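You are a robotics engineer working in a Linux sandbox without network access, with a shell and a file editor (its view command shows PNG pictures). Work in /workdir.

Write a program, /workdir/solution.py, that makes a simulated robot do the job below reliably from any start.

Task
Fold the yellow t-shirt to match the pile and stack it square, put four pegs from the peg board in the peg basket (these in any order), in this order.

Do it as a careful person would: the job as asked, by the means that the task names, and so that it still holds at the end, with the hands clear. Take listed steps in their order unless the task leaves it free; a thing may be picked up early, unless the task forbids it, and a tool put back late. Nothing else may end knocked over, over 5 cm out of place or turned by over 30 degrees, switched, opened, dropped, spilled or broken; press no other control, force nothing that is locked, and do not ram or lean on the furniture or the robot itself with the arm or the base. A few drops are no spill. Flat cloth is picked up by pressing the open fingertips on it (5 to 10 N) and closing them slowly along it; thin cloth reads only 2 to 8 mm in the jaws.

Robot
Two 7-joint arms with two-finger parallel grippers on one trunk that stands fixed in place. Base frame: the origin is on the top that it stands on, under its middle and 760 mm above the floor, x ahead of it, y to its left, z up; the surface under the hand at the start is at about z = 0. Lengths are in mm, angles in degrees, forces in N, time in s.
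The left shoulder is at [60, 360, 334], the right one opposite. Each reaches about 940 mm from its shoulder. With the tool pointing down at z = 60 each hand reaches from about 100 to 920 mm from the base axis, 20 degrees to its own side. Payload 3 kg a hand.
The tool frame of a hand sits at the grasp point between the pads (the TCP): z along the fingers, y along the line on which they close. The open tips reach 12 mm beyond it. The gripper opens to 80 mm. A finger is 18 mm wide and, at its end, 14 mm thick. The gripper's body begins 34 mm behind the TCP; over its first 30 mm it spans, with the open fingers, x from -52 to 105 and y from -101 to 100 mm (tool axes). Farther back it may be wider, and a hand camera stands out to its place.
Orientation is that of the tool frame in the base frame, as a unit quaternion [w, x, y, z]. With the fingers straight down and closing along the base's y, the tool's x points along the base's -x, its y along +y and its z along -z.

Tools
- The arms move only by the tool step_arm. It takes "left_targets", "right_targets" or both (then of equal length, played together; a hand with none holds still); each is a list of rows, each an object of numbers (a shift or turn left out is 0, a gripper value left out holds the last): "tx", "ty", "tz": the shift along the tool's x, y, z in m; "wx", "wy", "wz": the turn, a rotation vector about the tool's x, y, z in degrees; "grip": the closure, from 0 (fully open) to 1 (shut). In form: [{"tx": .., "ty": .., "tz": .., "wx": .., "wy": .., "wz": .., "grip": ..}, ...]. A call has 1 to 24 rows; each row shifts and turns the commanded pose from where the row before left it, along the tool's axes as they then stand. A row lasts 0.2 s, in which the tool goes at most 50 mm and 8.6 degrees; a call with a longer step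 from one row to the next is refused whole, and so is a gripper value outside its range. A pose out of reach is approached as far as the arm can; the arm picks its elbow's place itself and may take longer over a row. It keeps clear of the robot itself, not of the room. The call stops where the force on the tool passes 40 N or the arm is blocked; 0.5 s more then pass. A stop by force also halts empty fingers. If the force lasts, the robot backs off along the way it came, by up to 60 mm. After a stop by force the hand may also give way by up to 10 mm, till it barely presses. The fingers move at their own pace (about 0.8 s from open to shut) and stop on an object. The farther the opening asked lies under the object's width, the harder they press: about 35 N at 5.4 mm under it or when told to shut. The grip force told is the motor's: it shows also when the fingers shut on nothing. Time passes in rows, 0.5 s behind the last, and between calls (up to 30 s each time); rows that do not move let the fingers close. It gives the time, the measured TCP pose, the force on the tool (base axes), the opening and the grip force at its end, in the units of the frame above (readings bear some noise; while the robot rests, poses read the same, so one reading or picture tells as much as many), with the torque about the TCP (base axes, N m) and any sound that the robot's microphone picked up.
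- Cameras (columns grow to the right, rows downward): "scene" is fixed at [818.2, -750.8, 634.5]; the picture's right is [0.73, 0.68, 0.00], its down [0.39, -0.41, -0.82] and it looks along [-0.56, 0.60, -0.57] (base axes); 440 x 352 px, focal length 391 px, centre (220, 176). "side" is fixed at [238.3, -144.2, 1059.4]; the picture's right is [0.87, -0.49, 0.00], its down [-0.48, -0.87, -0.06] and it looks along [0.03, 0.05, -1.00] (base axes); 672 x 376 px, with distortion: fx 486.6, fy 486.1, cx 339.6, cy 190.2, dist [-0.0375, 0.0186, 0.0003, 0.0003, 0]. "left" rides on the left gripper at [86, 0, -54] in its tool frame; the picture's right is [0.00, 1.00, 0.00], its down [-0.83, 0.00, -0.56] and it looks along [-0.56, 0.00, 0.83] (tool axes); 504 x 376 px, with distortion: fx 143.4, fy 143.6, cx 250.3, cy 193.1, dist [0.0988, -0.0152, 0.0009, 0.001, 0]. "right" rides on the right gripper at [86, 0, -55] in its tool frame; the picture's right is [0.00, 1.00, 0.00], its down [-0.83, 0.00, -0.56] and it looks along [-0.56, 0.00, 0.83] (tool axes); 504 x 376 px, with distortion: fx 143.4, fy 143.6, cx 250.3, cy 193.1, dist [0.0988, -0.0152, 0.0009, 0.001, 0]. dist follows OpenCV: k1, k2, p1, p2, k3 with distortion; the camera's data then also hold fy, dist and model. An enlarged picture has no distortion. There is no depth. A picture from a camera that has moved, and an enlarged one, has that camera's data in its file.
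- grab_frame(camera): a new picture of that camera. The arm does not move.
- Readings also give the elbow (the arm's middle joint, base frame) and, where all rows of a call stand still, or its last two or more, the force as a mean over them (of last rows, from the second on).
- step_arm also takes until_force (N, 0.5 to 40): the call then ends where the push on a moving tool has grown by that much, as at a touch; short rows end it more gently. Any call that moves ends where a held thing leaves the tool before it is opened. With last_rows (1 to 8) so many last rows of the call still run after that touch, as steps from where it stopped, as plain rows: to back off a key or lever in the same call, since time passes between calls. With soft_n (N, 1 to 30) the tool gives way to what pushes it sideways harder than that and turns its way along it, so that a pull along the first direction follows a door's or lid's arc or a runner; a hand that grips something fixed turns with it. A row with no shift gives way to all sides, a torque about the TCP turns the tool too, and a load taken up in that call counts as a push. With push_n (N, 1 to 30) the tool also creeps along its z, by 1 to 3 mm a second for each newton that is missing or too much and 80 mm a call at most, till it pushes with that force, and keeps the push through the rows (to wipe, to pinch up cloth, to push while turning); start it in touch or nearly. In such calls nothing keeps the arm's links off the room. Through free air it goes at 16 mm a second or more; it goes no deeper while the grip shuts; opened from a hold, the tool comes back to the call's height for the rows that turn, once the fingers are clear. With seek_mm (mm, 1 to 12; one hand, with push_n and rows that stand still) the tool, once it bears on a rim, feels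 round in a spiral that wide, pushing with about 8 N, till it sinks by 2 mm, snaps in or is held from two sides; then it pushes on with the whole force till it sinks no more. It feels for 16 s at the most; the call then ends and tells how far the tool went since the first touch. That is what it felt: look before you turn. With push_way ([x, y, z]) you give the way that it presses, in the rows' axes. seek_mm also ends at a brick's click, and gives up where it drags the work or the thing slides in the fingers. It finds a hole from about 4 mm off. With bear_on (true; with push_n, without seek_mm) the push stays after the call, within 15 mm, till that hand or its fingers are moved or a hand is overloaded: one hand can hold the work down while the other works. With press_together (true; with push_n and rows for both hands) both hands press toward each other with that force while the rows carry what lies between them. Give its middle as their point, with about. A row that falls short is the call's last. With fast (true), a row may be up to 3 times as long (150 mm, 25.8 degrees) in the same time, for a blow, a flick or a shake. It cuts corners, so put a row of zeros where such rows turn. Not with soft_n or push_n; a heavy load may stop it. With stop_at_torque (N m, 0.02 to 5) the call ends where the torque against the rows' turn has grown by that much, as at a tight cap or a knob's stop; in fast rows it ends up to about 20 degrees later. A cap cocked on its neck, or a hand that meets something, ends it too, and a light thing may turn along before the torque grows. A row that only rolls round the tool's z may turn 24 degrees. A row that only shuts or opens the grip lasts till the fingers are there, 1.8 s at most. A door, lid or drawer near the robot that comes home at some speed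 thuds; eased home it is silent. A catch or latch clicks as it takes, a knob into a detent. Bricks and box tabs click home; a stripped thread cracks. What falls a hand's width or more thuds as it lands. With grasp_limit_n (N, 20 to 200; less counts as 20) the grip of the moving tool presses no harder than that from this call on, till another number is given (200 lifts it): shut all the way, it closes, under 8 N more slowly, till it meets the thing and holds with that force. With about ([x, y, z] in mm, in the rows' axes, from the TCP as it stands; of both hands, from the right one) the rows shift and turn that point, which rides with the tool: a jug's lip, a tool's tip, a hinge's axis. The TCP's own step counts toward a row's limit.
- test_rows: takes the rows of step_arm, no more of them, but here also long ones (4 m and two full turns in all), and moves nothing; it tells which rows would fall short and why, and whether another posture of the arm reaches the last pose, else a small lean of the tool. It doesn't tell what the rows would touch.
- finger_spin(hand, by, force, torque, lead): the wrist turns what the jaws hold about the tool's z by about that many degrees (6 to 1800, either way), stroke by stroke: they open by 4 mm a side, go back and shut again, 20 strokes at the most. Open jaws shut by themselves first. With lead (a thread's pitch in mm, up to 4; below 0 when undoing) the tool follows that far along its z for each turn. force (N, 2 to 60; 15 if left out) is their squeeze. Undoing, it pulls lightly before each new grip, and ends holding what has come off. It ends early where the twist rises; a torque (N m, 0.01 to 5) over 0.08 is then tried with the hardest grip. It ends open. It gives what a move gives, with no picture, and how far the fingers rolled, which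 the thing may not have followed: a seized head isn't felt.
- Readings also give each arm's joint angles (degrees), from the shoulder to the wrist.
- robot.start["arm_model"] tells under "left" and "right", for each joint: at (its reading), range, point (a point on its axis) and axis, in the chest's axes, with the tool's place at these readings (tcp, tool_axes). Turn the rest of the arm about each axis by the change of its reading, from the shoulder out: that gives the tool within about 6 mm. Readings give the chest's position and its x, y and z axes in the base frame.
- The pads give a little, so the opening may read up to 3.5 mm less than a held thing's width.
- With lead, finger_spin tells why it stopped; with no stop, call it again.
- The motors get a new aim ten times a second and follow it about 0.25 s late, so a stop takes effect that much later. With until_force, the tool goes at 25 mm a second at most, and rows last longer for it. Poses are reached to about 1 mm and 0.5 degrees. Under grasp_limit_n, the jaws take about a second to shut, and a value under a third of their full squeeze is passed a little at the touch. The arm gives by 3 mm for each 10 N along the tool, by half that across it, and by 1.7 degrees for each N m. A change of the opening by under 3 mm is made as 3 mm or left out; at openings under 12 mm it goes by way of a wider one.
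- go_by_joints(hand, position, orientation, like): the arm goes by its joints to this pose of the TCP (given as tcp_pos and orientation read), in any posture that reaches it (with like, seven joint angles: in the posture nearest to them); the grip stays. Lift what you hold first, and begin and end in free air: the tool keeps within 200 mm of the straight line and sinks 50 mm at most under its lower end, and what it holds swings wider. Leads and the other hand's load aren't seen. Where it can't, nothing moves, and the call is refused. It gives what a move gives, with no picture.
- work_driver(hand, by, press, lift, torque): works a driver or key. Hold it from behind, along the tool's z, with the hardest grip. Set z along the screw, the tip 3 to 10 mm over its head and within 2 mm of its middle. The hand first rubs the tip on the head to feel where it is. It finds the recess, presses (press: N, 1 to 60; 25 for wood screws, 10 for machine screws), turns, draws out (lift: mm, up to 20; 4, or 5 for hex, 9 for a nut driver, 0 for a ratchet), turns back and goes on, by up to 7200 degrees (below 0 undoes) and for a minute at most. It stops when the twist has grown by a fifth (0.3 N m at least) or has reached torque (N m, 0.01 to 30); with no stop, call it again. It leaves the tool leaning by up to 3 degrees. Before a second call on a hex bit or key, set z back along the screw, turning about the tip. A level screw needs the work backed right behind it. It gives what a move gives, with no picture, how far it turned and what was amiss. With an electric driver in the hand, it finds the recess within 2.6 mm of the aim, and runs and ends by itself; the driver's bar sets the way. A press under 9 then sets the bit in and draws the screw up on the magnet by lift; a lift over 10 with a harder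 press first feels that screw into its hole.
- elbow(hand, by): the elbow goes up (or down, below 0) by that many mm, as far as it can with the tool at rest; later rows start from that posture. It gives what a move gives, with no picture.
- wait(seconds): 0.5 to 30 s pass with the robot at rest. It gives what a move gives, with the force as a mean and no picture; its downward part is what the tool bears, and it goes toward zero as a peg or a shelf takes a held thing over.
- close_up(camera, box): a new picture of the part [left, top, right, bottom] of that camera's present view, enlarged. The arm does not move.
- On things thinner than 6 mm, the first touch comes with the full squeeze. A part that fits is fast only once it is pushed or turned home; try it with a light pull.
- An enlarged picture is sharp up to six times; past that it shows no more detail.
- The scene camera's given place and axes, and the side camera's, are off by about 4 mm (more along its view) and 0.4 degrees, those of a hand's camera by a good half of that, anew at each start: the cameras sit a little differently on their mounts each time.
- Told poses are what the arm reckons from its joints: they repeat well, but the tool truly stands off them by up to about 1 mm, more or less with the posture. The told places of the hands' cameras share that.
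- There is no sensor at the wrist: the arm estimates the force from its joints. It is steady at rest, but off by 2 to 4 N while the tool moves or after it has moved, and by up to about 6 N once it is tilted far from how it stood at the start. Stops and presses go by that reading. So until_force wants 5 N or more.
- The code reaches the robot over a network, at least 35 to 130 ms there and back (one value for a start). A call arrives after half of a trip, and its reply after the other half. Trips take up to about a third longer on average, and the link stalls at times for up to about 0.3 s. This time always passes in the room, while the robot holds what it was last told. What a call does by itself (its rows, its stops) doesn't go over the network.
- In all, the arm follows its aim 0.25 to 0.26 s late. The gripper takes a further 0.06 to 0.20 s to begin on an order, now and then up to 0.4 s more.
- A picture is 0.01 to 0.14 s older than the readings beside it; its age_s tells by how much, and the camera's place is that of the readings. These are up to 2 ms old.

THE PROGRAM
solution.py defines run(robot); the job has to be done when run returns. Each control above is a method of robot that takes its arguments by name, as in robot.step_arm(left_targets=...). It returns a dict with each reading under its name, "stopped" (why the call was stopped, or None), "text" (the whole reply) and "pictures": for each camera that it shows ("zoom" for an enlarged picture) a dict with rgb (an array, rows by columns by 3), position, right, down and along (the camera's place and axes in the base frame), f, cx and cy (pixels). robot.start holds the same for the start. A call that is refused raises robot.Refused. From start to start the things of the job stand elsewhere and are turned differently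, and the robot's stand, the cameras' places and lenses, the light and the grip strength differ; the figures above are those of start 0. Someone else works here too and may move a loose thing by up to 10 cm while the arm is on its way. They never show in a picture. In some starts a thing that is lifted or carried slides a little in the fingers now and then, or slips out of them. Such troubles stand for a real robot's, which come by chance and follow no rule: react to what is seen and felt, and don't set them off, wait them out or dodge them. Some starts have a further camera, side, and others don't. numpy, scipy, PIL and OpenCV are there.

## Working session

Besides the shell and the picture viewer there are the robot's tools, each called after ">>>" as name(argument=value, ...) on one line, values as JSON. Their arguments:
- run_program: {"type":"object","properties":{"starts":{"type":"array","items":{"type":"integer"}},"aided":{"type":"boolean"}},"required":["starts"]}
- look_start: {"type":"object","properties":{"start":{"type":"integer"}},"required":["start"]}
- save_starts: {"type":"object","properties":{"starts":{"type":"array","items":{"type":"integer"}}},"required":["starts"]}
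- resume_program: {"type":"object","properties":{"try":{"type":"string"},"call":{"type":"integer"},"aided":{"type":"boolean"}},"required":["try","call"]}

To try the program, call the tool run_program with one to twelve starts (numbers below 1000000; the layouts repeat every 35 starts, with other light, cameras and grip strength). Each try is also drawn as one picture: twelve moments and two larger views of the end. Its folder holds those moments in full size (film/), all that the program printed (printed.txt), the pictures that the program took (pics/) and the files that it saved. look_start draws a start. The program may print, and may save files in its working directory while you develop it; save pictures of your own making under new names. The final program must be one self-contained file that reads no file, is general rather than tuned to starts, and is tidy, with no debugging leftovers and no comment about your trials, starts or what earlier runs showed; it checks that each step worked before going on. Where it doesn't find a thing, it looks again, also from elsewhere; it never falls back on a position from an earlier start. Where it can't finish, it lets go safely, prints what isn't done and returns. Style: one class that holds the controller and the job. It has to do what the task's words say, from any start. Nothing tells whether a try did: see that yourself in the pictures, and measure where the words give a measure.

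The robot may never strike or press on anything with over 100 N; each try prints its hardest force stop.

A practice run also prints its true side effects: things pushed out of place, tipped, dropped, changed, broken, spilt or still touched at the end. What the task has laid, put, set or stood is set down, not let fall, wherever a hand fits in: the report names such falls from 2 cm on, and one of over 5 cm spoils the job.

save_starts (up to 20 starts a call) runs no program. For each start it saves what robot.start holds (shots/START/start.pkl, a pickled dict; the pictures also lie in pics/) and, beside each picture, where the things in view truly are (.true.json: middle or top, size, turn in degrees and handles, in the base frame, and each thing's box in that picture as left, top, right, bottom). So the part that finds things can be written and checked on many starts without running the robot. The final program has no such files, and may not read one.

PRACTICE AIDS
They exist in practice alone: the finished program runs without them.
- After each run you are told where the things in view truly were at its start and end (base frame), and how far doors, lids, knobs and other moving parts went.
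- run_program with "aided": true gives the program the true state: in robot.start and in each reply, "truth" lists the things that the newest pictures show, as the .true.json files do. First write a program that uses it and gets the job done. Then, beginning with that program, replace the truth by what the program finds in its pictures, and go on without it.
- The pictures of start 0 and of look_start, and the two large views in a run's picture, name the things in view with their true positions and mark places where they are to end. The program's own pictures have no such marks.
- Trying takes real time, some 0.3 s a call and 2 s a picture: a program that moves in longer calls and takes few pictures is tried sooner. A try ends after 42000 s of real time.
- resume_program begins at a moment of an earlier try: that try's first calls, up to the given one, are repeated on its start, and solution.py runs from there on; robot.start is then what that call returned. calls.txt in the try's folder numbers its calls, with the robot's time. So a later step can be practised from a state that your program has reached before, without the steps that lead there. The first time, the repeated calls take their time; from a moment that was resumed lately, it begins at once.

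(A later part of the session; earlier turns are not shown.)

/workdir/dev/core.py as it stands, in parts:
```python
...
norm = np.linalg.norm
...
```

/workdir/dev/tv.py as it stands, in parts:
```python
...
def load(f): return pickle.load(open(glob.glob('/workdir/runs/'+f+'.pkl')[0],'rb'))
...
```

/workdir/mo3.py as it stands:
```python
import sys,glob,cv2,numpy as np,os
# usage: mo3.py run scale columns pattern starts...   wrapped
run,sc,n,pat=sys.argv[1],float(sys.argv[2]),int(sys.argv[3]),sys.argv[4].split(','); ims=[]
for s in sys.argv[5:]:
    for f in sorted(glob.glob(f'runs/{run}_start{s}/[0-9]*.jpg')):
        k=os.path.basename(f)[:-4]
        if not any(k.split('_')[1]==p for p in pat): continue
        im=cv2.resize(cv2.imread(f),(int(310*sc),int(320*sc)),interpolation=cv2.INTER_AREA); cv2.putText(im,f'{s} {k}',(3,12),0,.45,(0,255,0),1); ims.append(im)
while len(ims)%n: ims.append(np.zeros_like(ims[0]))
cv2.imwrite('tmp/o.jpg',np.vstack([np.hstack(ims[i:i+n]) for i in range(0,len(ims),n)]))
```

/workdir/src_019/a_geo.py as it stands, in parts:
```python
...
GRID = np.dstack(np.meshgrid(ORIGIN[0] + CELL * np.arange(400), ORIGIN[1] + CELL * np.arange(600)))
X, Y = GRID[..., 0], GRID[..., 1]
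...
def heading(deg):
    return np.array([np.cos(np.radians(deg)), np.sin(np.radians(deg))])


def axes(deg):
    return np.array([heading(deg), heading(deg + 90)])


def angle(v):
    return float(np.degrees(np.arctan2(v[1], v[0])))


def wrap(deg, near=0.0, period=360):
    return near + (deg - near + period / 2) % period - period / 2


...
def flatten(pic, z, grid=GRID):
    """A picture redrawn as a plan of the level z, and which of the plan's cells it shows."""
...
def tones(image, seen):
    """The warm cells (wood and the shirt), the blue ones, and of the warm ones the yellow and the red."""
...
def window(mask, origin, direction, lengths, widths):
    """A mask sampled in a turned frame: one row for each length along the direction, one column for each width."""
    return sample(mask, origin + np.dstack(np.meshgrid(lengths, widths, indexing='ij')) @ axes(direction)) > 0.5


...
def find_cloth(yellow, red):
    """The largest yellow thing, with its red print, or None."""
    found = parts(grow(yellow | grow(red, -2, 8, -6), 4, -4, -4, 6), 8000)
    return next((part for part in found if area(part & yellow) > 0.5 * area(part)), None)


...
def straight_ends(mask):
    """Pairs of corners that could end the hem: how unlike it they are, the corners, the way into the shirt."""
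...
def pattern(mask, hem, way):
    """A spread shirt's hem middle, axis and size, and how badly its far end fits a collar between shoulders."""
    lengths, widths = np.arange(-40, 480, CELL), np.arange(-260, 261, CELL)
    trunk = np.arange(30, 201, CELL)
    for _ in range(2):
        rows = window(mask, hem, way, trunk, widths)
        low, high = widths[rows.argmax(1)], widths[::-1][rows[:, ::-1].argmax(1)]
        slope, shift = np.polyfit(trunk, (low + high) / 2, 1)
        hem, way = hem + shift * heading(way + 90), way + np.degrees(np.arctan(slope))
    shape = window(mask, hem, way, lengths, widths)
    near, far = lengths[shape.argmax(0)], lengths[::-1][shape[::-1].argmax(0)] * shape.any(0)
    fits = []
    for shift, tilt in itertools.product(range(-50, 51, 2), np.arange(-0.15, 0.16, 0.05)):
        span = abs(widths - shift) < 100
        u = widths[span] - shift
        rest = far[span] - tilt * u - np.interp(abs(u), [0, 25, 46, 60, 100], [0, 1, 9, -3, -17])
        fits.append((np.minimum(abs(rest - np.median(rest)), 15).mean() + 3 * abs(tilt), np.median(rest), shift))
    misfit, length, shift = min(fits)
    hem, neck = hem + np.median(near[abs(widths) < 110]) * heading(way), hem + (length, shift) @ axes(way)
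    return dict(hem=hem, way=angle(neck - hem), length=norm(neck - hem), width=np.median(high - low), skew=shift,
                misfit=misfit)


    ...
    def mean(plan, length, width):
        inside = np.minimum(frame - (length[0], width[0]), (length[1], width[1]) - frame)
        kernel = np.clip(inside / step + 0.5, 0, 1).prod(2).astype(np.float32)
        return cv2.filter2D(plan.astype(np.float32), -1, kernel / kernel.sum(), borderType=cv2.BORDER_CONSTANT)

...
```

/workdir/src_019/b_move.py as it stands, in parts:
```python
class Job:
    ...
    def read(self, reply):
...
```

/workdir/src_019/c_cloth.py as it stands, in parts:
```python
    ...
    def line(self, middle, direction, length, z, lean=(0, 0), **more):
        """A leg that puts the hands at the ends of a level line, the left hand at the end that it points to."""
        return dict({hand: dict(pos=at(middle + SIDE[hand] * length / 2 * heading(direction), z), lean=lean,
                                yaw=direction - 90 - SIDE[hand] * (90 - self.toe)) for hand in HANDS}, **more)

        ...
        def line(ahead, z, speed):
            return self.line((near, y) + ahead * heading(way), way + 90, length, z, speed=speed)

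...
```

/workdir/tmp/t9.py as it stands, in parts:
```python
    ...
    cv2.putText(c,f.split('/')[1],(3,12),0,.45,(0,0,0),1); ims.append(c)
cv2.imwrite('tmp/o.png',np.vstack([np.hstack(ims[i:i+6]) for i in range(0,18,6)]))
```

```bash
cd /workdir; python3 mo3.py 019 0.62 8 'spread,sleeves,hem' 4; grep -E '^    (look|whole|smooth|pattern|TROUBLE|lay at|keep .*(hem|sleeves|spread))' runs/019_start4/log.txt | sed -E "s/'corners.*'way'/way/; s/\[\[.*\]\] \[.*\]//" | cut -c1-170 | head -80
```

```text
    look [] red 0.0 leaf 0.0 hem None
    keep 02_spread  0.2 97.0
    look ['spread'] red 504.0 leaf 0.0 hem {way: 354.2, 'hung': True}
    whole 295.5 320.0 304.0
    keep 03_hem  0.74 35.0
    lay at 192 0 0
    look ['lay', 'spread'] red 2968.0 leaf 112.0 hem {way: 361.9, 'hung': False}
    whole 306.2 328.0 324.0
    smooth [10.2, 22.1, 36.4]
    pattern {'hem': [171.1, -1.3], 'way': -0.05, 'length': 418.4, 'width': 326.0, 'skew': -2, 'misfit': 1.68}
    keep 04_hem  0.95 32.0
    TROUBLE stopped in row 5 (left hand): the force on the tool passed its limit at 54 N (the readings are from after the stop); the commanded pose is now the measured on
    look ['turn', 'lay'] red 2416.0 leaf 0.0 hem {way: 450.0, 'hung': False}
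    keep 05_hem  0.56 52.0
    lay at 192 0 0
    look ['lay', 'turn'] red 0.0 leaf 0.0 hem {way: 5.1, 'hung': False}
    whole 291.2 320.0 316.0
    smooth [16.1, 57.2, 196.6]
    keep 06_sleeves  0.93 25.0
    look ['sleeves', 'lay'] red 0.0 leaf 0.0 hem {way: 361.5, 'hung': True}
    whole 310.1 324.0 320.0
    keep 07_hem  0.84 31.0
    lay at 192 0 0
    TROUBLE stopped in row 4 (left hand): the force on the tool passed its limit at 47 N (the readings are from after the stop); the commanded pose is now the measured on
    look ['lay', 'sleeves'] red 0.0 leaf 0.0 hem {way: -1.51, 'hung': False}
    whole 304.1 318.0 314.0
    smooth [12.9, 31.3, 61.8]
    pattern {'hem': [182.0, -0.8], 'way': 5.4, 'length': 415.8, 'width': 320.0, 'skew': 50, 'misfit': 4.3}
    keep 08_hem  0.93 22.0
    lay at 192 0 0
    look ['lay', 'lay'] red 0.0 leaf 0.0 hem {way: 0.0, 'hung': False}
    whole 300.0 318.0 312.0
    smooth [14.1, 39.3, 83.6]
    keep 09_sleeves  0.92 22.0
    look ['sleeves', 'lay'] red 0.0 leaf 0.0 hem {way: -0.36, 'hung': True}
    whole 318.0 322.0 320.0
    keep 10_hem  0.85 29.0
    lay at 192 0 0
    look ['lay', 'sleeves'] red 0.0 leaf 0.0 hem {way: -0.37, 'hung': False}
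    whole 306.0 320.0 316.0
    smooth [12.1, 30.0, 58.1]
    pattern {'hem': [183.0, -3.7], 'way': 7.0, 'length': 416.6, 'width': 320.0, 'skew': 50, 'misfit': 4.7}
    keep 11_hem  0.94 21.0
    lay at 192 0 0
    look ['lay', 'lay'] red 0.0 leaf 0.0 hem {way: 1.51, 'hung': False}
    whole 304.1 320.0 314.0
    smooth [15.1, 43.2, 94.3]
    pattern {'hem': [184.0, 0.5], 'way': 7.6, 'length': 416.1, 'width': 318.0, 'skew': 42, 'misfit': 4.8}
    keep 12_sleeves  0.93 21.0
    look ['sleeves', 'lay'] red 0.0 leaf 0.0 hem {way: -0.72, 'hung': True}
    whole 318.0 324.0 320.0
    keep 13_hem  0.9 31.0
    lay at 192 0 0
    TROUBLE stopped in row 5 (left hand): the force on the tool passed its limit at 60 N (the readings are from after the stop); the commanded pose is now the measured on
    look ['lay', 'sleeves'] red 0.0 leaf 0.0 hem {way: 1.12, 'hung': False}
    whole 306.1 322.0 318.0
    smooth [12.9, 34.1, 64.1]
    pattern {'hem': [183.0, -1.4], 'way': 6.5, 'length': 416.2, 'width': 322.0, 'skew': 46, 'misfit': 4.8}
    keep 14_hem  0.95 35.0
    lay at 192 0 0
    TROUBLE stopped in row 1 (left hand): the force on the tool passed its limit at 52 N (the readings are from after the stop); the commanded pose is now the measured on
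    look [] red 0.0 leaf 0.0 hem {way: 0.36, 'hung': False}
    keep 15_sleeves  0.95 35.0
    TROUBLE the shirt does not come open blaming>fold_shirt>open_out
    look [] red 0.0 leaf 0.0 hem {way: -2.2, 'hung': False}
    keep 16_sleeves  0.87 31.0
    look ['sleeves'] red 0.0 leaf 0.0 hem {way: -3.2, 'hung': True}
    whole 318.5 324.0 322.0
    keep 17_hem  0.82 39.0
    lay at 192 0 0
    look ['lay', 'sleeves'] red 0.0 leaf 0.0 hem {way: 1.48, 'hung': False}
    whole 310.1 322.0 318.0
    smooth [11.8, 29.8, 52.7]
    pattern {'hem': [180.0, -1.2], 'way': 6.4, 'length': 419.3, 'width': 320.0, 'skew': 28, 'misfit': 4.3}
    keep 18_hem  0.95 22.0
    lay at 192 0 0
    look ['lay', 'lay'] red 0.0 leaf 0.0 hem {way: 0.37, 'hung': False}
    whole 308.0 320.0 312.0
    smooth [11.7, 28.0, 48.7]
    pattern {'hem': [183.0, 3.0], 'way': 6.1, 'length': 415.6, 'width': 318.0, 'skew': 34, 'misfit': 4.4}
```

View /workdir/tmp/o.jpg

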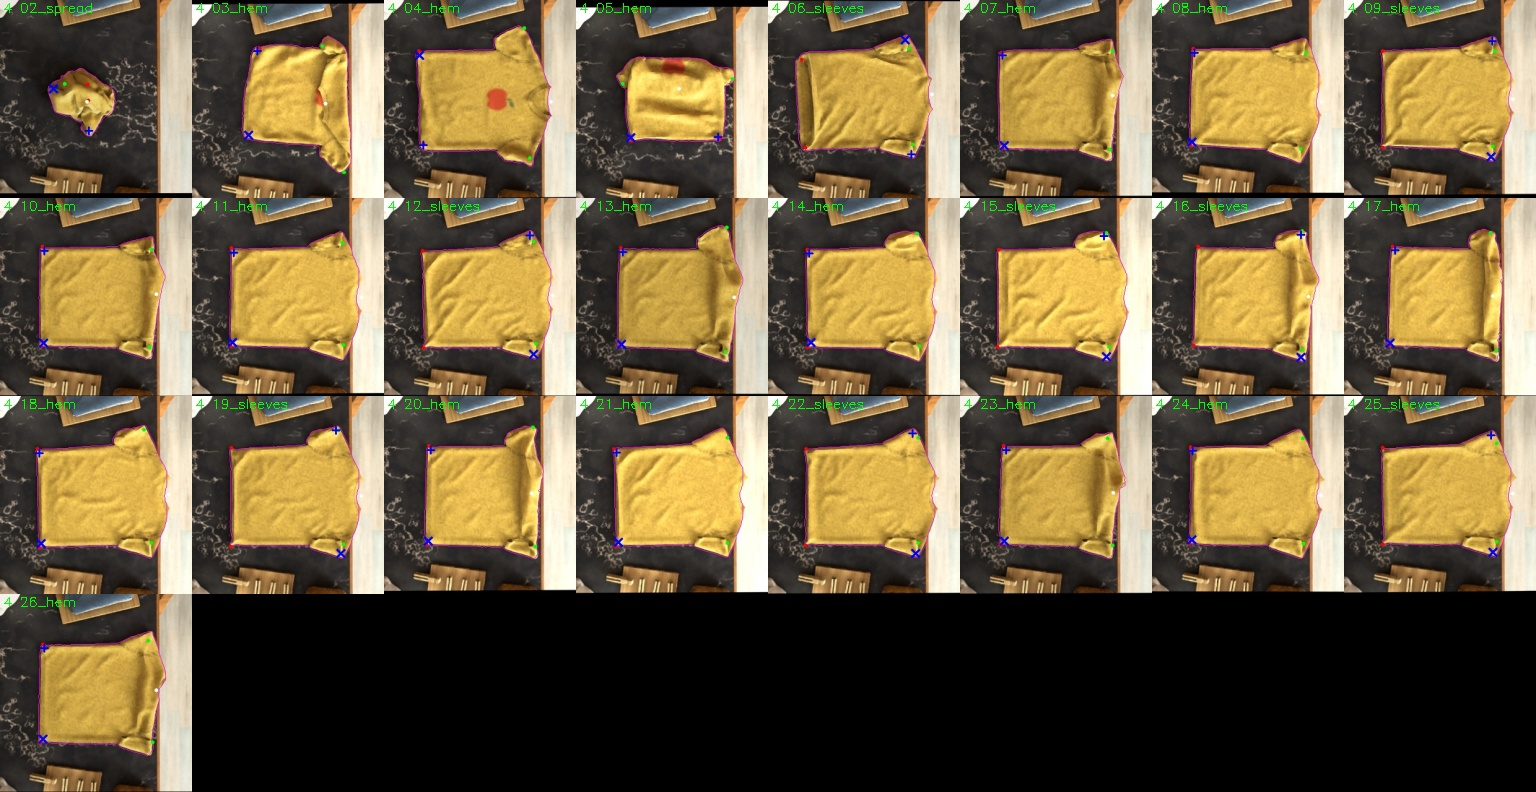

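```bash
cd /workdir; cat > tmp/t34.py <<'E'
import glob,re,numpy as np
R=[];N=[]
for f in sorted(glob.glob('runs/01[2-9]_start*/log.txt')):
    L=open(f).read().split('\n')
    for i,l in enumerate(L):
        if "pinch {'push_n'" in l:
            for h,x,y in re.findall(r' ([LR]) (-?\d+) (-?\d+) ',l): N.append(np.hypot(int(x)-60,int(y)-(360 if h=='L' else -360)))
        m=re.search(r'^ +stopped in row \d+ \((\w+) hand\).*limit at (\d+) N',l)
        if m:
            p=re.search(' '+m[1][0].upper()+r' (-?\d+) (-?\d+) (-?\d+) ',L[i-1])
            r=np.hypot(int(p[1])-60,int(p[2])-(360 if m[1]=='left' else -360)) if p else -1
            R.append((int(m[2]),f[5:-8],L[i-1].split(']')[1].split()[0],m[1],int(r),p[3] if p else ''))
N=np.array(N); print(len(N),np.histogram(N,[0,215,240,270,300,400,900])[0]); print(np.histogram([r[4] for r in R if r[2]=='pinch'],[0,215,240,270,300,400,900])[0])
for r in sorted(R)[::-1][:30]: print(r)
print(len(R))
E
python3 tmp/t34.py
cat > tmp/t35.py <<'E'
# laid shirts: far outline vs truth
import sys,glob,pickle,numpy as np,cv2,re
exec(open('/workdir/src/a_geo.py').read())
D=[]
for f in sorted(glob.glob('runs/01[4-9]_start*/[0-9]*.pkl')):
    if f.split('_')[-1][:-4] not in('hem','sleeves','flip','spread'): continue
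    d=pickle.load(open(f,'rb')); y={t['name'][:11]:t for t in d['truth'] or []}.get('yellow t-sh')
    if not y or d['mask'] is None or y['lies_open']<0.85: continue
    p,q=np.array(y['own_corners'])[:2,:2]; nk=np.array(y['neck'][:2])
    if max(p[0],q[0])>290 or norm(p-q)<270 or norm(nk-(p+q)/2)<385: continue
    D.append(dict(f=f,mask=d['mask'],p=p,q=q,nk=nk,edge=d['edge'],open=y['lies_open']))
pickle.dump(D,open('tmp/laid.pkl','wb')); print(len(D))
E
python3 tmp/t35.py
```

```text
1679 [   5   11   71   66  427 1099]
[ 4  1  4  5  4 10]
(194, '014_start2', 'pinch', 'left', 526, '348')
(122, '014_start28', 'pinch', 'left', 548, '350')
(98, '014_start2', 'pinch', 'left', 532, '327')
(83, '014_start2', 'pinch', 'left', 530, '348')
(82, '014_start3', 'pinch', 'left', 518, '332')
(82, '014_start3', 'pinch', 'left', 515, '330')
(73, '019_start9', 'pinch', 'left', 199, '18')
(67, '019_start9', 'pinch', 'left', 204, '18')
(62, '014_start25', 'pinch', 'left', 531, '326')
(61, '014_start25', 'pinch', 'left', 535, '319')
(60, '019_start9', 'pinch', 'left', 203, '16')
(60, '019_start4', 'pinch', 'left', 256, '15')
(58, '017_start21', 'pinch', 'right', 298, '15')
(55, '019_start6', 'take_peg', 'right', 399, '61')
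(54, '019_start4', 'pinch', 'left', 241, '16')
(54, '013_start26', 'spread', 'right', 523, '64')
(54, '013_start15', 'pinch', 'right', 330, '17')
(52, '019_start4', 'hoist', 'left', 253, '16')
(52, '019_start21', 'pinch', 'right', 590, '14')
(52, '017_start21', 'pinch', 'right', 298, '15')
(51, '019_start9', 'pinch', 'left', 224, '18')
(51, '014_start2', 'pinch', 'right', 391, '214')
(50, '019_start9', 'pinch', 'left', -1, '')
(50, '018_start2', 'pinch', 'right', 285, '15')
(49, '019_start5', 'pinch', 'right', 261, '18')
(49, '017_start9', 'pinch', 'left', 211, '17')
(49, '013_start15', 'pinch', 'right', -1, '')
(47, '019_start4', 'pinch', 'left', 248, '14')
(47, '019_start21', 'pinch', 'right', 316, '16')
(47, '018_start21', 'pinch', 'right', 287, '15')
40
106
```

```bash
cd /workdir; cat > tmp/t36.py <<'E'
import sys,glob,pickle,numpy as np,cv2,re
exec(open('/workdir/src/a_geo.py').read())
D=pickle.load(open('tmp/laid.pkl','rb')); rows=[]
for d in D:
    m=np.unpackbits(d['mask'])[:X.size].reshape(X.shape)>0
    hem=(d['p']+d['q'])/2; way=wrap(angle(d['p']-d['q'])+90,0,180); s=pattern(m,hem,way)
    neck=s['hem']+s['length']*heading(s['way']); tw=angle(d['nk']-hem)
    err=(neck-d['nk'])@axes(tw).T
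    ws=np.arange(-160,161,2.); ls=np.arange(330,470,2.); W=window(m,d['nk']-420*heading(way),way,ls,ws); far=ls[::-1][W[::-1].argmax(0)]*W.any(0)
    rows.append((abs(err[1]),d['f'][5:-4],err.round(),s['skew'],round(s['misfit'],1),round(s['length']),round(wrap(tw-way)),d['edge']-d['nk'][0],far))
rows.sort(key=lambda r:-r[0])
for r in rows[:26]: print(*r[1:-1])
print(np.percentile([r[0] for r in rows],[25,50,75]))
im=np.full((900,1320,3),255,np.uint8)
for i,r in enumerate(rows[:20]+rows[-40::2]):
    ox,oy=165+330*(i%4),90*(i//4)+25
    cv2.polylines(im,[np.c_[ox+np.arange(-160,161,2),oy+np.clip(435-r[-1],-20,64)].astype(np.int32)],False,(0,0,0)); cv2.line(im,(ox,oy),(ox,oy+50),(0,0,255)); cv2.putText(im,r[1]+' %d'%r[2][1],(ox-150,oy-8),0,.4,(200,0,0))
cv2.imwrite('tmp/o.png',im)
E
python3 tmp/t36.py
```

```text
019_start4/08_hem [-12.  54.] 50 4.6 417 0 -38.0
019_start4/11_hem [-10.  48.] 50 4.6 417 0 -38.0
019_start4/14_hem [-12.  44.] 44 4.8 414 0 -37.0
018_start4/35_hem [-11. -43.] -44 4.2 417 -4 -41.0
019_start4/21_hem [-7. 39.] 36 4.8 415 1 -36.0
019_start4/09_sleeves [-9. 39.] 38 4.8 415 0 -36.0
019_start4/24_hem [-6. 38.] 38 4.6 415 1 -36.0
019_start4/25_sleeves [-8. 38.] 38 4.5 416 1 -37.0
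019_start4/12_sleeves [-9. 38.] 38 4.8 413 1 -37.0
019_start4/19_sleeves [-9. 37.] 32 4.3 416 1 -38.0
019_start4/18_hem [-6. 31.] 26 4.4 419 0 -36.0
019_start4/22_sleeves [-4. 28.] 22 4.7 418 1 -34.0
019_start4/27_flip [ -6. -22.] -16 4.8 414 0 -34.0
019_start9/26_flip [-10. -18.] -22 4.9 414 0 -31.0
016_start9/06_flip [ -0. -11.] -2 3.9 419 2 2.0
019_start4/15_sleeves [-12. -10.] -12 4.9 411 0 -35.0
018_start0/05_flip [  3. -10.] 8 1.9 421 1 -2.0
016_start9/07_flip [ -0. -10.] 0 4.1 419 2 2.0
018_start10/08_flip [  2. -10.] -12 5.0 423 3 13.0
019_start21/11_flip [ 7. 10.] 12 4.2 431 -1 6.0
018_start6/24_flip [ -2. -10.] 14 3.5 427 -1 14.0
016_start9/08_flip [-1. -9.] 0 4.0 420 2 2.0
016_start9/05_flip [ 2. -8.] 2 4.1 423 2 2.0
019_start6/04_flip [ 2. -7.] -8 5.2 415 -3 31.0
019_start7/08_flip [4. 7.] 10 3.2 431 5 24.0
018_start10/07_hem [10.  7.] 4 4.8 431 1 23.0
[1.58667799 3.51427162 6.78026602]
```

View /workdir/tmp/o.png

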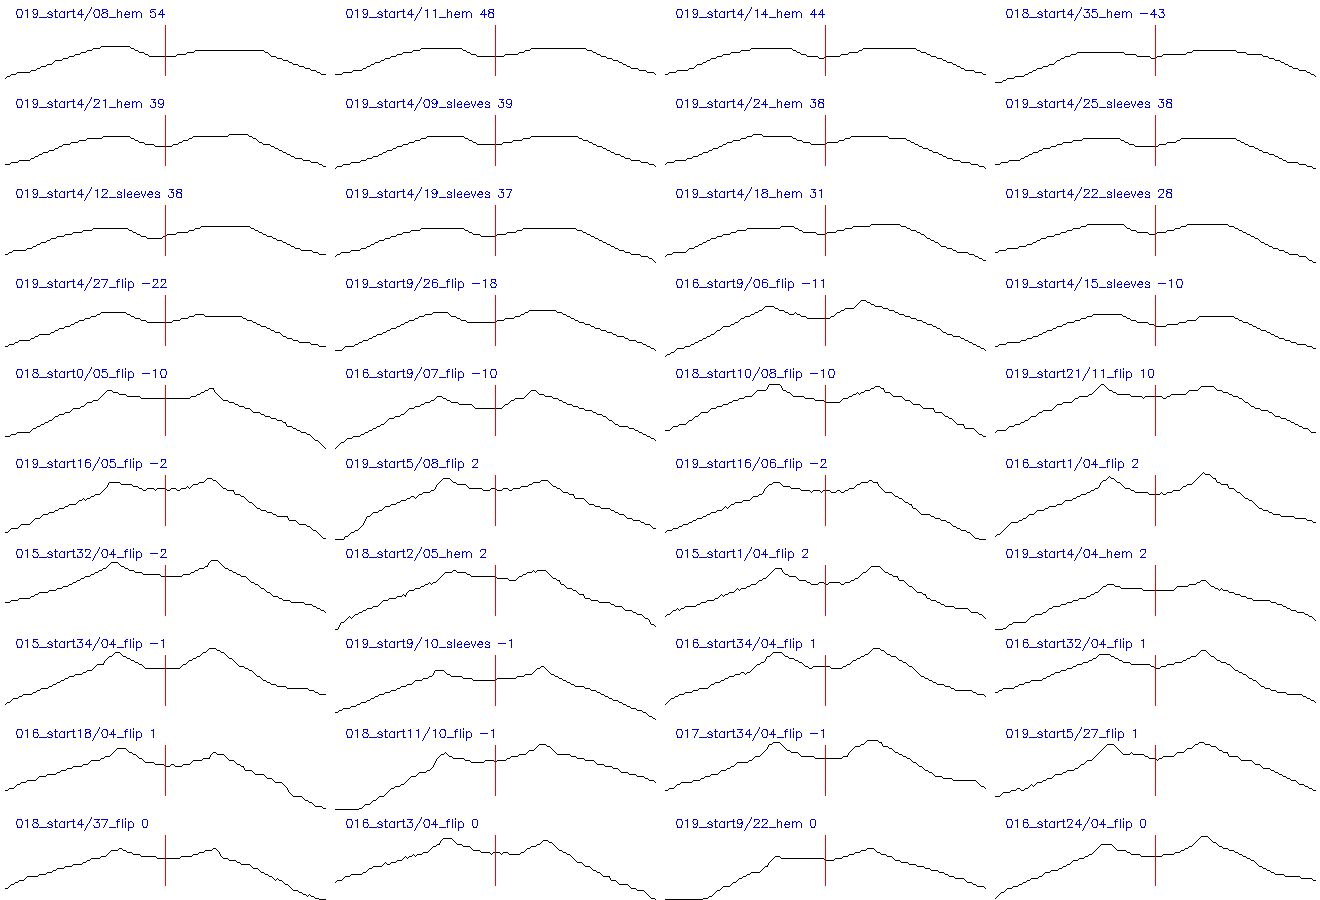

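```bash
cd /workdir; cat > tmp/t37.py <<'E'
import sys,glob,pickle,numpy as np,cv2,re
src=open('/workdir/src/a_geo.py').read(); exec(src)
D=pickle.load(open('tmp/laid.pkl','rb')); P=[]
for d in D:
    if d['edge']-d['nk'][0]<-15: continue
    m=np.unpackbits(d['mask'])[:X.size].reshape(X.shape)>0
    way=angle(d['nk']-(d['p']+d['q'])/2); ws=np.arange(-140,141,2.); ls=np.arange(330,470,1.); W=window(m,d['nk']-420*heading(way),way,ls,ws); far=ls[::-1][W[::-1].argmax(0)]
    far=(far+far[::-1])/2; P.append(far[70:]-far[70])
P=np.array(P); print(len(P)); print(np.arange(0,141,6)); print(np.median(P,0)[::3]); print(np.percentile(P,85,0)[::3]-np.percentile(P,15,0)[::3])
# uncut masks
for f in ('019_start4/08_hem','019_start4/11_hem','019_start9/26_flip'):
    d=pickle.load(open(f'runs/{f}.pkl','rb')); im,seen=flatten(d['pic'],6); w,b,y,r=tones(im,seen)
    print(d['edge'],[X[find_cloth(y&(X<d['edge']+k),r)].max() for k in (30,45,60,100)])
E
python3 tmp/t37.py
```

```text
85
[  0   6  12  18  24  30  36  42  48  54  60  66  72  78  84  90  96 102
 108 114 120 126 132 138]
[  0.    0.5   0.5   1.5   3.    5.    7.5  11.5  13.5  12.    7.5   3.5
   1.   -2.5  -5.   -7.5 -10.5 -13.5 -16.5 -18.5 -21.  -23.5 -25.5 -28. ]
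[ 0.   2.5  2.2  3.   3.2  5.   6.2  7.2  9.2 10.  11.  10.4 10.7 10.2
 10.4 10.2 10.5  9.4 10.2 11.  11.5 10.9 10.5 11. ]
568.0 [np.float64(598.0), np.float64(608.0), np.float64(608.0), np.float64(608.0)]
568.0 [np.float64(598.0), np.float64(608.0), np.float64(608.0), np.float64(608.0)]
572.0 [np.float64(602.0), np.float64(608.0), np.float64(608.0), np.float64(608.0)]
```

```bash
cd /workdir; cat > tmp/t38.py <<'E'
import sys,glob,pickle,numpy as np,cv2,re,os
src=open('/workdir/src/a_geo.py').read()
A={};exec(src,A); B={};exec(src.replace("[0, 25, 46, 60, 100], [0, 1, 9, -3, -17]","[0, 24, 48, 66, 100], [0, 2, 13, 3, -13]"),B)
exec(src); R=[]
for f in sorted(glob.glob('runs/01[5-9]_start*/[0-9]*.pkl')):
    if f.split('_')[-1][:-4] not in('hem','sleeves','flip','spread'): continue
    d=pickle.load(open(f,'rb')); y={t['name'][:11]:t for t in d['truth'] or []}.get('yellow t-sh')
    if not y or d['mask'] is None: continue
    if 'flip' in f and y['lies_open']<0.85: continue
    im,seen=flatten(d['pic'],6); w,b,ye,r=tones(im,seen); m=find_cloth(ye&(X<d['edge']+55),r)
    if m is None: continue
    C=np.array(y['own_corners'])[:2,:2]; nk=np.array(y['neck'][:2])
    for unlike,p,q,way in straight_ends(m):
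        mid=(p+q)/2
        if unlike>0.42 or ((GRID[m]-mid)@heading(way)).max()<335: continue
        a,b=A['pattern'](m,mid,way),B['pattern'](m,mid,way)
        true=norm(mid-C.mean(0))<35
        e=[abs((s['hem']+s['length']*heading(s['way'])-nk)@heading(way+90)) for s in(a,b)]
        R.append((f[5:-4],true,y['lies_open'],norm(nk-mid),a['misfit'],b['misfit'],*e,b['length'],b['width'],b['skew']))
pickle.dump(R,open('tmp/t38.pkl','wb'))
g=[r for r in R if r[1] and r[3]>398 and r[2]>=.85]; h=[r for r in R if r[1] and not(r[3]>398 and r[2]>=.85)]; n=[r for r in R if not r[1]]
for name,G in(('good',g),('true hem, not flat',h),('false',n)):
    M=np.array([r[4:] for r in G]); print(name,len(G)); print(np.percentile(M,[2,10,50,90,98],axis=0).round(1))
print([(r[0],round(r[5],1),round(r[8]),r[9]) for r in sorted(n,key=lambda r:r[5])[:12]])
print([(r[0],r[2],round(r[3]),round(r[5],1),round(r[8]),r[10]) for r in sorted(h,key=lambda r:r[5]) if r[8]>398][:16])
E
time python3 tmp/t38.py
```

```text
good 115
[[ 1.100e+00  1.000e+00  1.000e-01  1.000e-01  4.031e+02  3.046e+02
  -1.140e+01]
 [ 1.600e+00  1.400e+00  7.000e-01  4.000e-01  4.106e+02  3.108e+02
  -4.000e+00]
 [ 3.500e+00  2.000e+00  3.600e+00  2.400e+00  4.223e+02  3.200e+02
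   4.000e+00]
 [ 5.200e+00  3.600e+00  1.080e+01  7.000e+00  4.277e+02  3.240e+02
   1.000e+01]
 [ 5.500e+00  4.600e+00  1.900e+01  1.070e+01  4.305e+02  3.274e+02
   1.400e+01]]
true hem, not flat 106
[[ 1.800e+00  1.400e+00  7.000e-01  3.000e-01  3.139e+02  1.961e+02
  -5.000e+01]
 [ 2.900e+00  1.900e+00  2.900e+00  8.000e-01  3.370e+02  2.505e+02
  -3.500e+01]
 [ 4.300e+00  3.900e+00  1.290e+01  7.500e+00  3.885e+02  3.060e+02
   7.000e+00]
 [ 5.800e+00  5.900e+00  8.040e+01  6.970e+01  4.133e+02  3.205e+02
   4.300e+01]
 [ 1.020e+01  1.060e+01  1.031e+02  1.053e+02  4.203e+02  3.220e+02
   5.000e+01]]
false 205
[[  3.5   3.9  20.4   9.7 245.4 222.  -50. ]
 [  4.4   4.3  55.6  53.  306.5 256.  -48. ]
 [  5.1   5.   98.6  94.3 320.8 276.   -4. ]
 [  6.7   7.7 168.3 165.2 373.6 312.   48. ]
 [ 10.3  10.3 221.2 219.4 411.2 345.5  50. ]]
[('019_start2/22_spread', np.float64(1.6), 336, np.float64(304.0)), ('019_start7/26_sleeves', np.float64(2.5), 391, np.float64(292.0)), ('019_start21/03_sleeves', np.float64(3.8), 342, np.float64(299.0)), ('019_start21/03_sleeves', np.float64(3.8), 298, np.float64(340.0)), ('016_start25/03_hem', np.float64(3.9), 323, np.float64(286.0)), ('016_start25/03_hem', np.float64(3.9), 324, np.float64(290.0)), ('019_start17/03_spread', np.float64(4.0), 216, np.float64(278.0)), ('019_start21/35_hem', np.float64(4.1), 315, np.float64(282.0)), ('019_start2/22_spread', np.float64(4.1), 308, np.float64(337.0)), ('019_start21/35_hem', np.float64(4.1), 314, np.float64(282.0)), ('016_start3/03_hem', np.float64(4.1), 323, np.float64(276.0)), ('016_start3/03_hem', np.float64(4.1), 322, np.float64(274.0))]
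[('018_start9/04_hem', 0.86, 391, np.float64(1.3), 402, -8), ('017_start7/04_hem', 0.82, 387, np.float64(1.4), 407, 18), ('017_start7/04_hem', 0.82, 383, np.float64(1.5), 403, 0), ('019_start13/09_hem', 0.89, 395, np.float64(1.6), 400, -14), ('018_start7/04_hem', 0.77, 409, np.float64(1.7), 415, 4), ('019_start2/27_sleeves', 0.81, 368, np.float64(1.8), 403, 22), ('019_start2/05_flip', 0.9, 388, np.float64(1.9), 405, 8), ('018_start21/12_hem', 0.72, 406, np.float64(2.0), 417, 28), ('018_start4/06_hem', 0.86, 395, np.float64(2.0), 406, -12), ('018_start5/07_flip', 0.85, 391, np.float64(2.1), 410, -16), ('017_start26/04_hem', 0.84, 400, np.float64(2.1), 403, 24), ('017_start5/11_spread', 0.87, 395, np.float64(2.3), 416, -4), ('018_start11/04_hem', 0.85, 389, np.float64(2.4), 405, -26), ('018_start21/13_hem', 0.7, 410, np.float64(2.4), 413, 30), ('017_start12/04_hem', 0.87, 388, np.float64(2.4), 402, 22), ('018_start21/14_hem', 0.71, 409, np.float64(2.6), 417, 32)]
real	1m23.194s
user	1m19.348s
sys	0m4.585s
```

```bash
cd /workdir; python3 mo3.py 019 0.6 8 'spread,sleeves,hem' 9 21; for s in 9 21; do echo == $s; grep -E '^    (look|whole|smooth|pattern|TROUBLE|keep .*(hem|sleeves|spread|flip))' runs/019_start$s/log.txt | sed -E "s/'corners.*'way'/way/; s/\[\[.*\]\] \[.*\]//; s/'hem': \[[^]]*\], //; s/stopped in row//; s/the force on the tool passed its limit//; s/ leaf [0-9.]*//; s/^ +//" | cut -c1-90 | tr '\n' ';' | sed 's/;look/\nlook/g' | cut -c1-330; done
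```

```text
== 9
look [] red 0.0 hem None;keep 02_spread  0.2 97.0
look ['spread'] red 0.0 hem None;keep 03_spread  0.45 61.0
look ['spread', 'spread'] red 2380.0 hem {way: 84.0, 'hung': False};keep 04_sleeves  0.67 44.0
look ['sleeves', 'spread'] red 0.0 hem {way: -7.4, 'hung': True};whole 308.6 304.0 302.0;keep 05_spread  0.71 50.0
look ['spread', 'sleeves'] red 0.0 hem None;keep 06_spread  0.42 45.0
look ['spread', 'spread'] red 0.0 hem None;keep 07_spread  0.68 40.0
look ['spread', 'spread'] red 0.0 hem {way: 362.7, 'hung': True};whole 300.3 316.0 314.0;keep 08_hem  0.71 31.0
look ['lay', 'spread'] red 3108.0 hem {way: 361.5, 'hung': False};whole 314.1 322.0 318.0;smooth [8.7, 16.2, 25.4];pattern {'way': 2.8, 'length': 425.5, 'width': 320.0, 'skew': 6, 'misfit': 3.6};keep 09_hem  0.95 24.0;TROUBLE  5 (left hand):  at 67 N (the readings are from after the stop); the commanded pos;TROUBLE  5 (left hand
look [] red 3124.0 hem {way: 3.0, 'hung': False};keep 10_sleeves  0.95 24.0
look ['sleeves'] red 1848.0 hem {way: 3.7, 'hung': True};whole 306.7 326.0 324.0;keep 11_hem  0.8 43.0;TROUBLE  1 (left hand):  at 50 N (the readings are from after the stop); the commanded pos
look [] red 1928.0 hem {way: 360.7, 'hung': False};keep 12_sleeves  0.79 42.0;TROUBLE  10 (left hand): the held thing left the tool; the commanded pose is now the measu
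look [] red 0.0 hem None;keep 13_spread  0.27 61.0
look ['spread'] red 0.0 hem None;keep 14_spread  0.63 58.0
look ['spread', 'spread'] red 1560.0 hem {way: 0.75, 'hung': True};whole 306.0 318.0 314.0;keep 15_hem  0.75 31.0;TROUBLE the shirt does not come open blaming>fold_shirt>open_out
look [] red 1364.0 hem None;keep 16_spread  0.55 48.0
look ['spread'] red 2244.0 hem {way: 102.8, 'hung': False};keep 17_sleeves  0.79 36.0;TROUBLE  9 (right hand): the held thing left the tool; the commanded pose is now the measu
look [] red 516.0 hem None;keep 18_spread  0.28 83.0
look ['spread'] red 300.0 hem None;keep 19_spread  0.44 44.0
look ['spread', 'spread'] red 0.0 hem {way: 100.8, 'hung': False};keep 20_sleeves  0.89 27.0
look ['sleeves', 'spread'] red 0.0 hem {way: 368.2, 'hung': True};whole 309.1 322.0 318.0;keep 21_hem  0.65 29.0
look ['lay', 'sleeves'] red 3020.0 hem {way: 358.5, 'hung': False};whole 296.1 320.0 314.0;smooth [9.2, 18.2, 39.5];pattern {'way': -4.9, 'length': 422.0, 'width': 318.0, 'skew': 10, 'misfit': 0.99};keep 22_hem  0.9 22.0
look ['turn', 'lay'] red 3016.0 hem {way: 449.2, 'hung': False};keep 23_hem  0.6 43.0
look ['lay', 'turn'] red 0.0 hem {way: 3.0, 'hung': False};whole 308.4 304.0 298.0;smooth [18.0, 62.1, 137.0];keep 24_sleeves  0.87 26.0
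look ['sleeves', 'lay'] red 0.0 hem {way: 360.4, 'hung': True};whole 312.0 322.0 320.0;keep 25_hem  0.8 46.0;TROUBLE  5 (left hand):  at 51 N (the readings are from after the stop); the commanded pos
look ['lay', 'sleeves'] red 0.0 hem {way: 361.9, 'hung': False};whole 302.2 314.0 306.0;smooth [11.4, 28.5, 61.6];pattern {'way': -1.49, 'length': 412.6, 'width': 314.0, 'skew': -18, 'misfit': 4.8};keep 26_flip  0.92 19.0;keep 28_flip  0.69 35.0;
== 21
look [] red 0.0 hem None;keep 02_spread  0.2 97.0
look ['spread'] red 0.0 hem {way: 12.3, 'hung': True};whole 282.4 296.0 286.0;keep 03_sleeves  0.67 61.0;TROUBLE  5 (right hand):  at 52 N (the readings are from after the stop); the commanded po;TROUBLE the cloth has slipped open_out>shake>spread>hoist>check_hold
look [] red 0.0 hem None;keep 04_spread  0.28 70.0
look ['spread'] red 0.0 hem None;keep 05_spread  0.7 34.0
look ['spread', 'spread'] red 540.0 hem {way: 1.17, 'hung': True};whole 294.1 318.0 304.0;keep 06_hem  0.76 23.0
look ['lay', 'spread'] red 3052.0 hem {way: 1.57, 'hung': False};whole 292.1 316.0 298.0;smooth [8.7, 21.7, 44.9];pattern {'way': -1.41, 'length': 433.6, 'width': 316.0, 'skew': -2, 'misfit': 1.29};keep 07_hem  0.88 21.0
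look ['turn', 'lay'] red 2752.0 hem {way: 90.8, 'hung': False};keep 08_hem  0.53 56.0
look ['lay', 'turn'] red 0.0 hem {way: 2.3, 'hung': False};whole 252.2 292.0 272.0;keep 09_sleeves  0.79 35.0
look ['sleeves', 'lay'] red 0.0 hem {way: 356.6, 'hung': True};whole 300.5 316.0 312.0;keep 10_hem  0.89 33.0;TROUBLE  5 (right hand):  at 47 N (the readings are from after the stop); the commanded po
look ['lay', 'sleeves'] red 0.0 hem {way: 364.4, 'hung': False};whole 310.9 318.0 312.0;smooth [8.9, 18.6, 36.0];pattern {'way': 6.6, 'length': 430.3, 'width': 318.0, 'skew': 12, 'misfit': 4.1};keep 11_flip  0.93 29.0;keep 14_flip  0.72 41.0
look [] red 880.0 hem None;keep 26_spread  0.21 75.0;TROUBLE an arm fell short of its goal open_out>shake>spread>hoist>pinch>go>play
look [] red 884.0 hem None;keep 27_spread  0.21 75.0;TROUBLE the cloth is not caught open_out>shake>spread>hoist>pinch
look [] red 764.0 hem None;keep 28_spread  0.21 71.0
look ['spread'] red 2660.0 hem {way: 174.6, 'hung': False};keep 29_sleeves  0.57 37.0
look ['sleeves', 'spread'] red 0.0 hem {way: 346.7, 'hung': True};whole 252.7 278.0 262.0;keep 30_spread  0.69 36.0;TROUBLE  1 (right hand):  at 46 N (the readings are from after the stop); the commanded po
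look ['spread', 'sleeves'] red 1456.0 hem None;keep 31_spread  0.62 38.0
look ['spread', 'spread'] red 0.0 hem {way: 108.4, 'hung': False};keep 32_sleeves  0.82 29.0
look ['sleeves', 'spread'] red 0.0 hem {way: 4.1, 'hung': True};whole 304.8 320.0 316.0;keep 33_hem  0.71 30.0
look ['lay', 'sleeves'] red 3116.0 hem {way: 5.6, 'hung': False};whole 309.5 326.0 322.0;smooth [8.3, 15.7, 25.2];pattern {'way': 3.9, 'length': 430.5, 'width': 324.0, 'skew': 8, 'misfit': 2.5};keep 34_hem  0.94 31.0
look ['turn', 'lay'] red 1548.0 hem {way: 450.0, 'hung': False};keep 35_hem  0.6 53.0
look ['lay', 'turn'] red 0.0 hem {way: 4.5, 'hung': False};whole 306.9 322.0 318.0;smooth [8.4, 17.5, 45.1];pattern {'way': 1.2, 'length': 430.0, 'width': 318.0, 'skew': 0, 'misfit': 1.99};keep 36_flip  0.93 21.0;keep 39_flip  0.72 40.0;TROUBLE the cloth is not caught fold_side>pinch;keep 40_flip  0.72 40.0;TROUBLE the cloth is 
```

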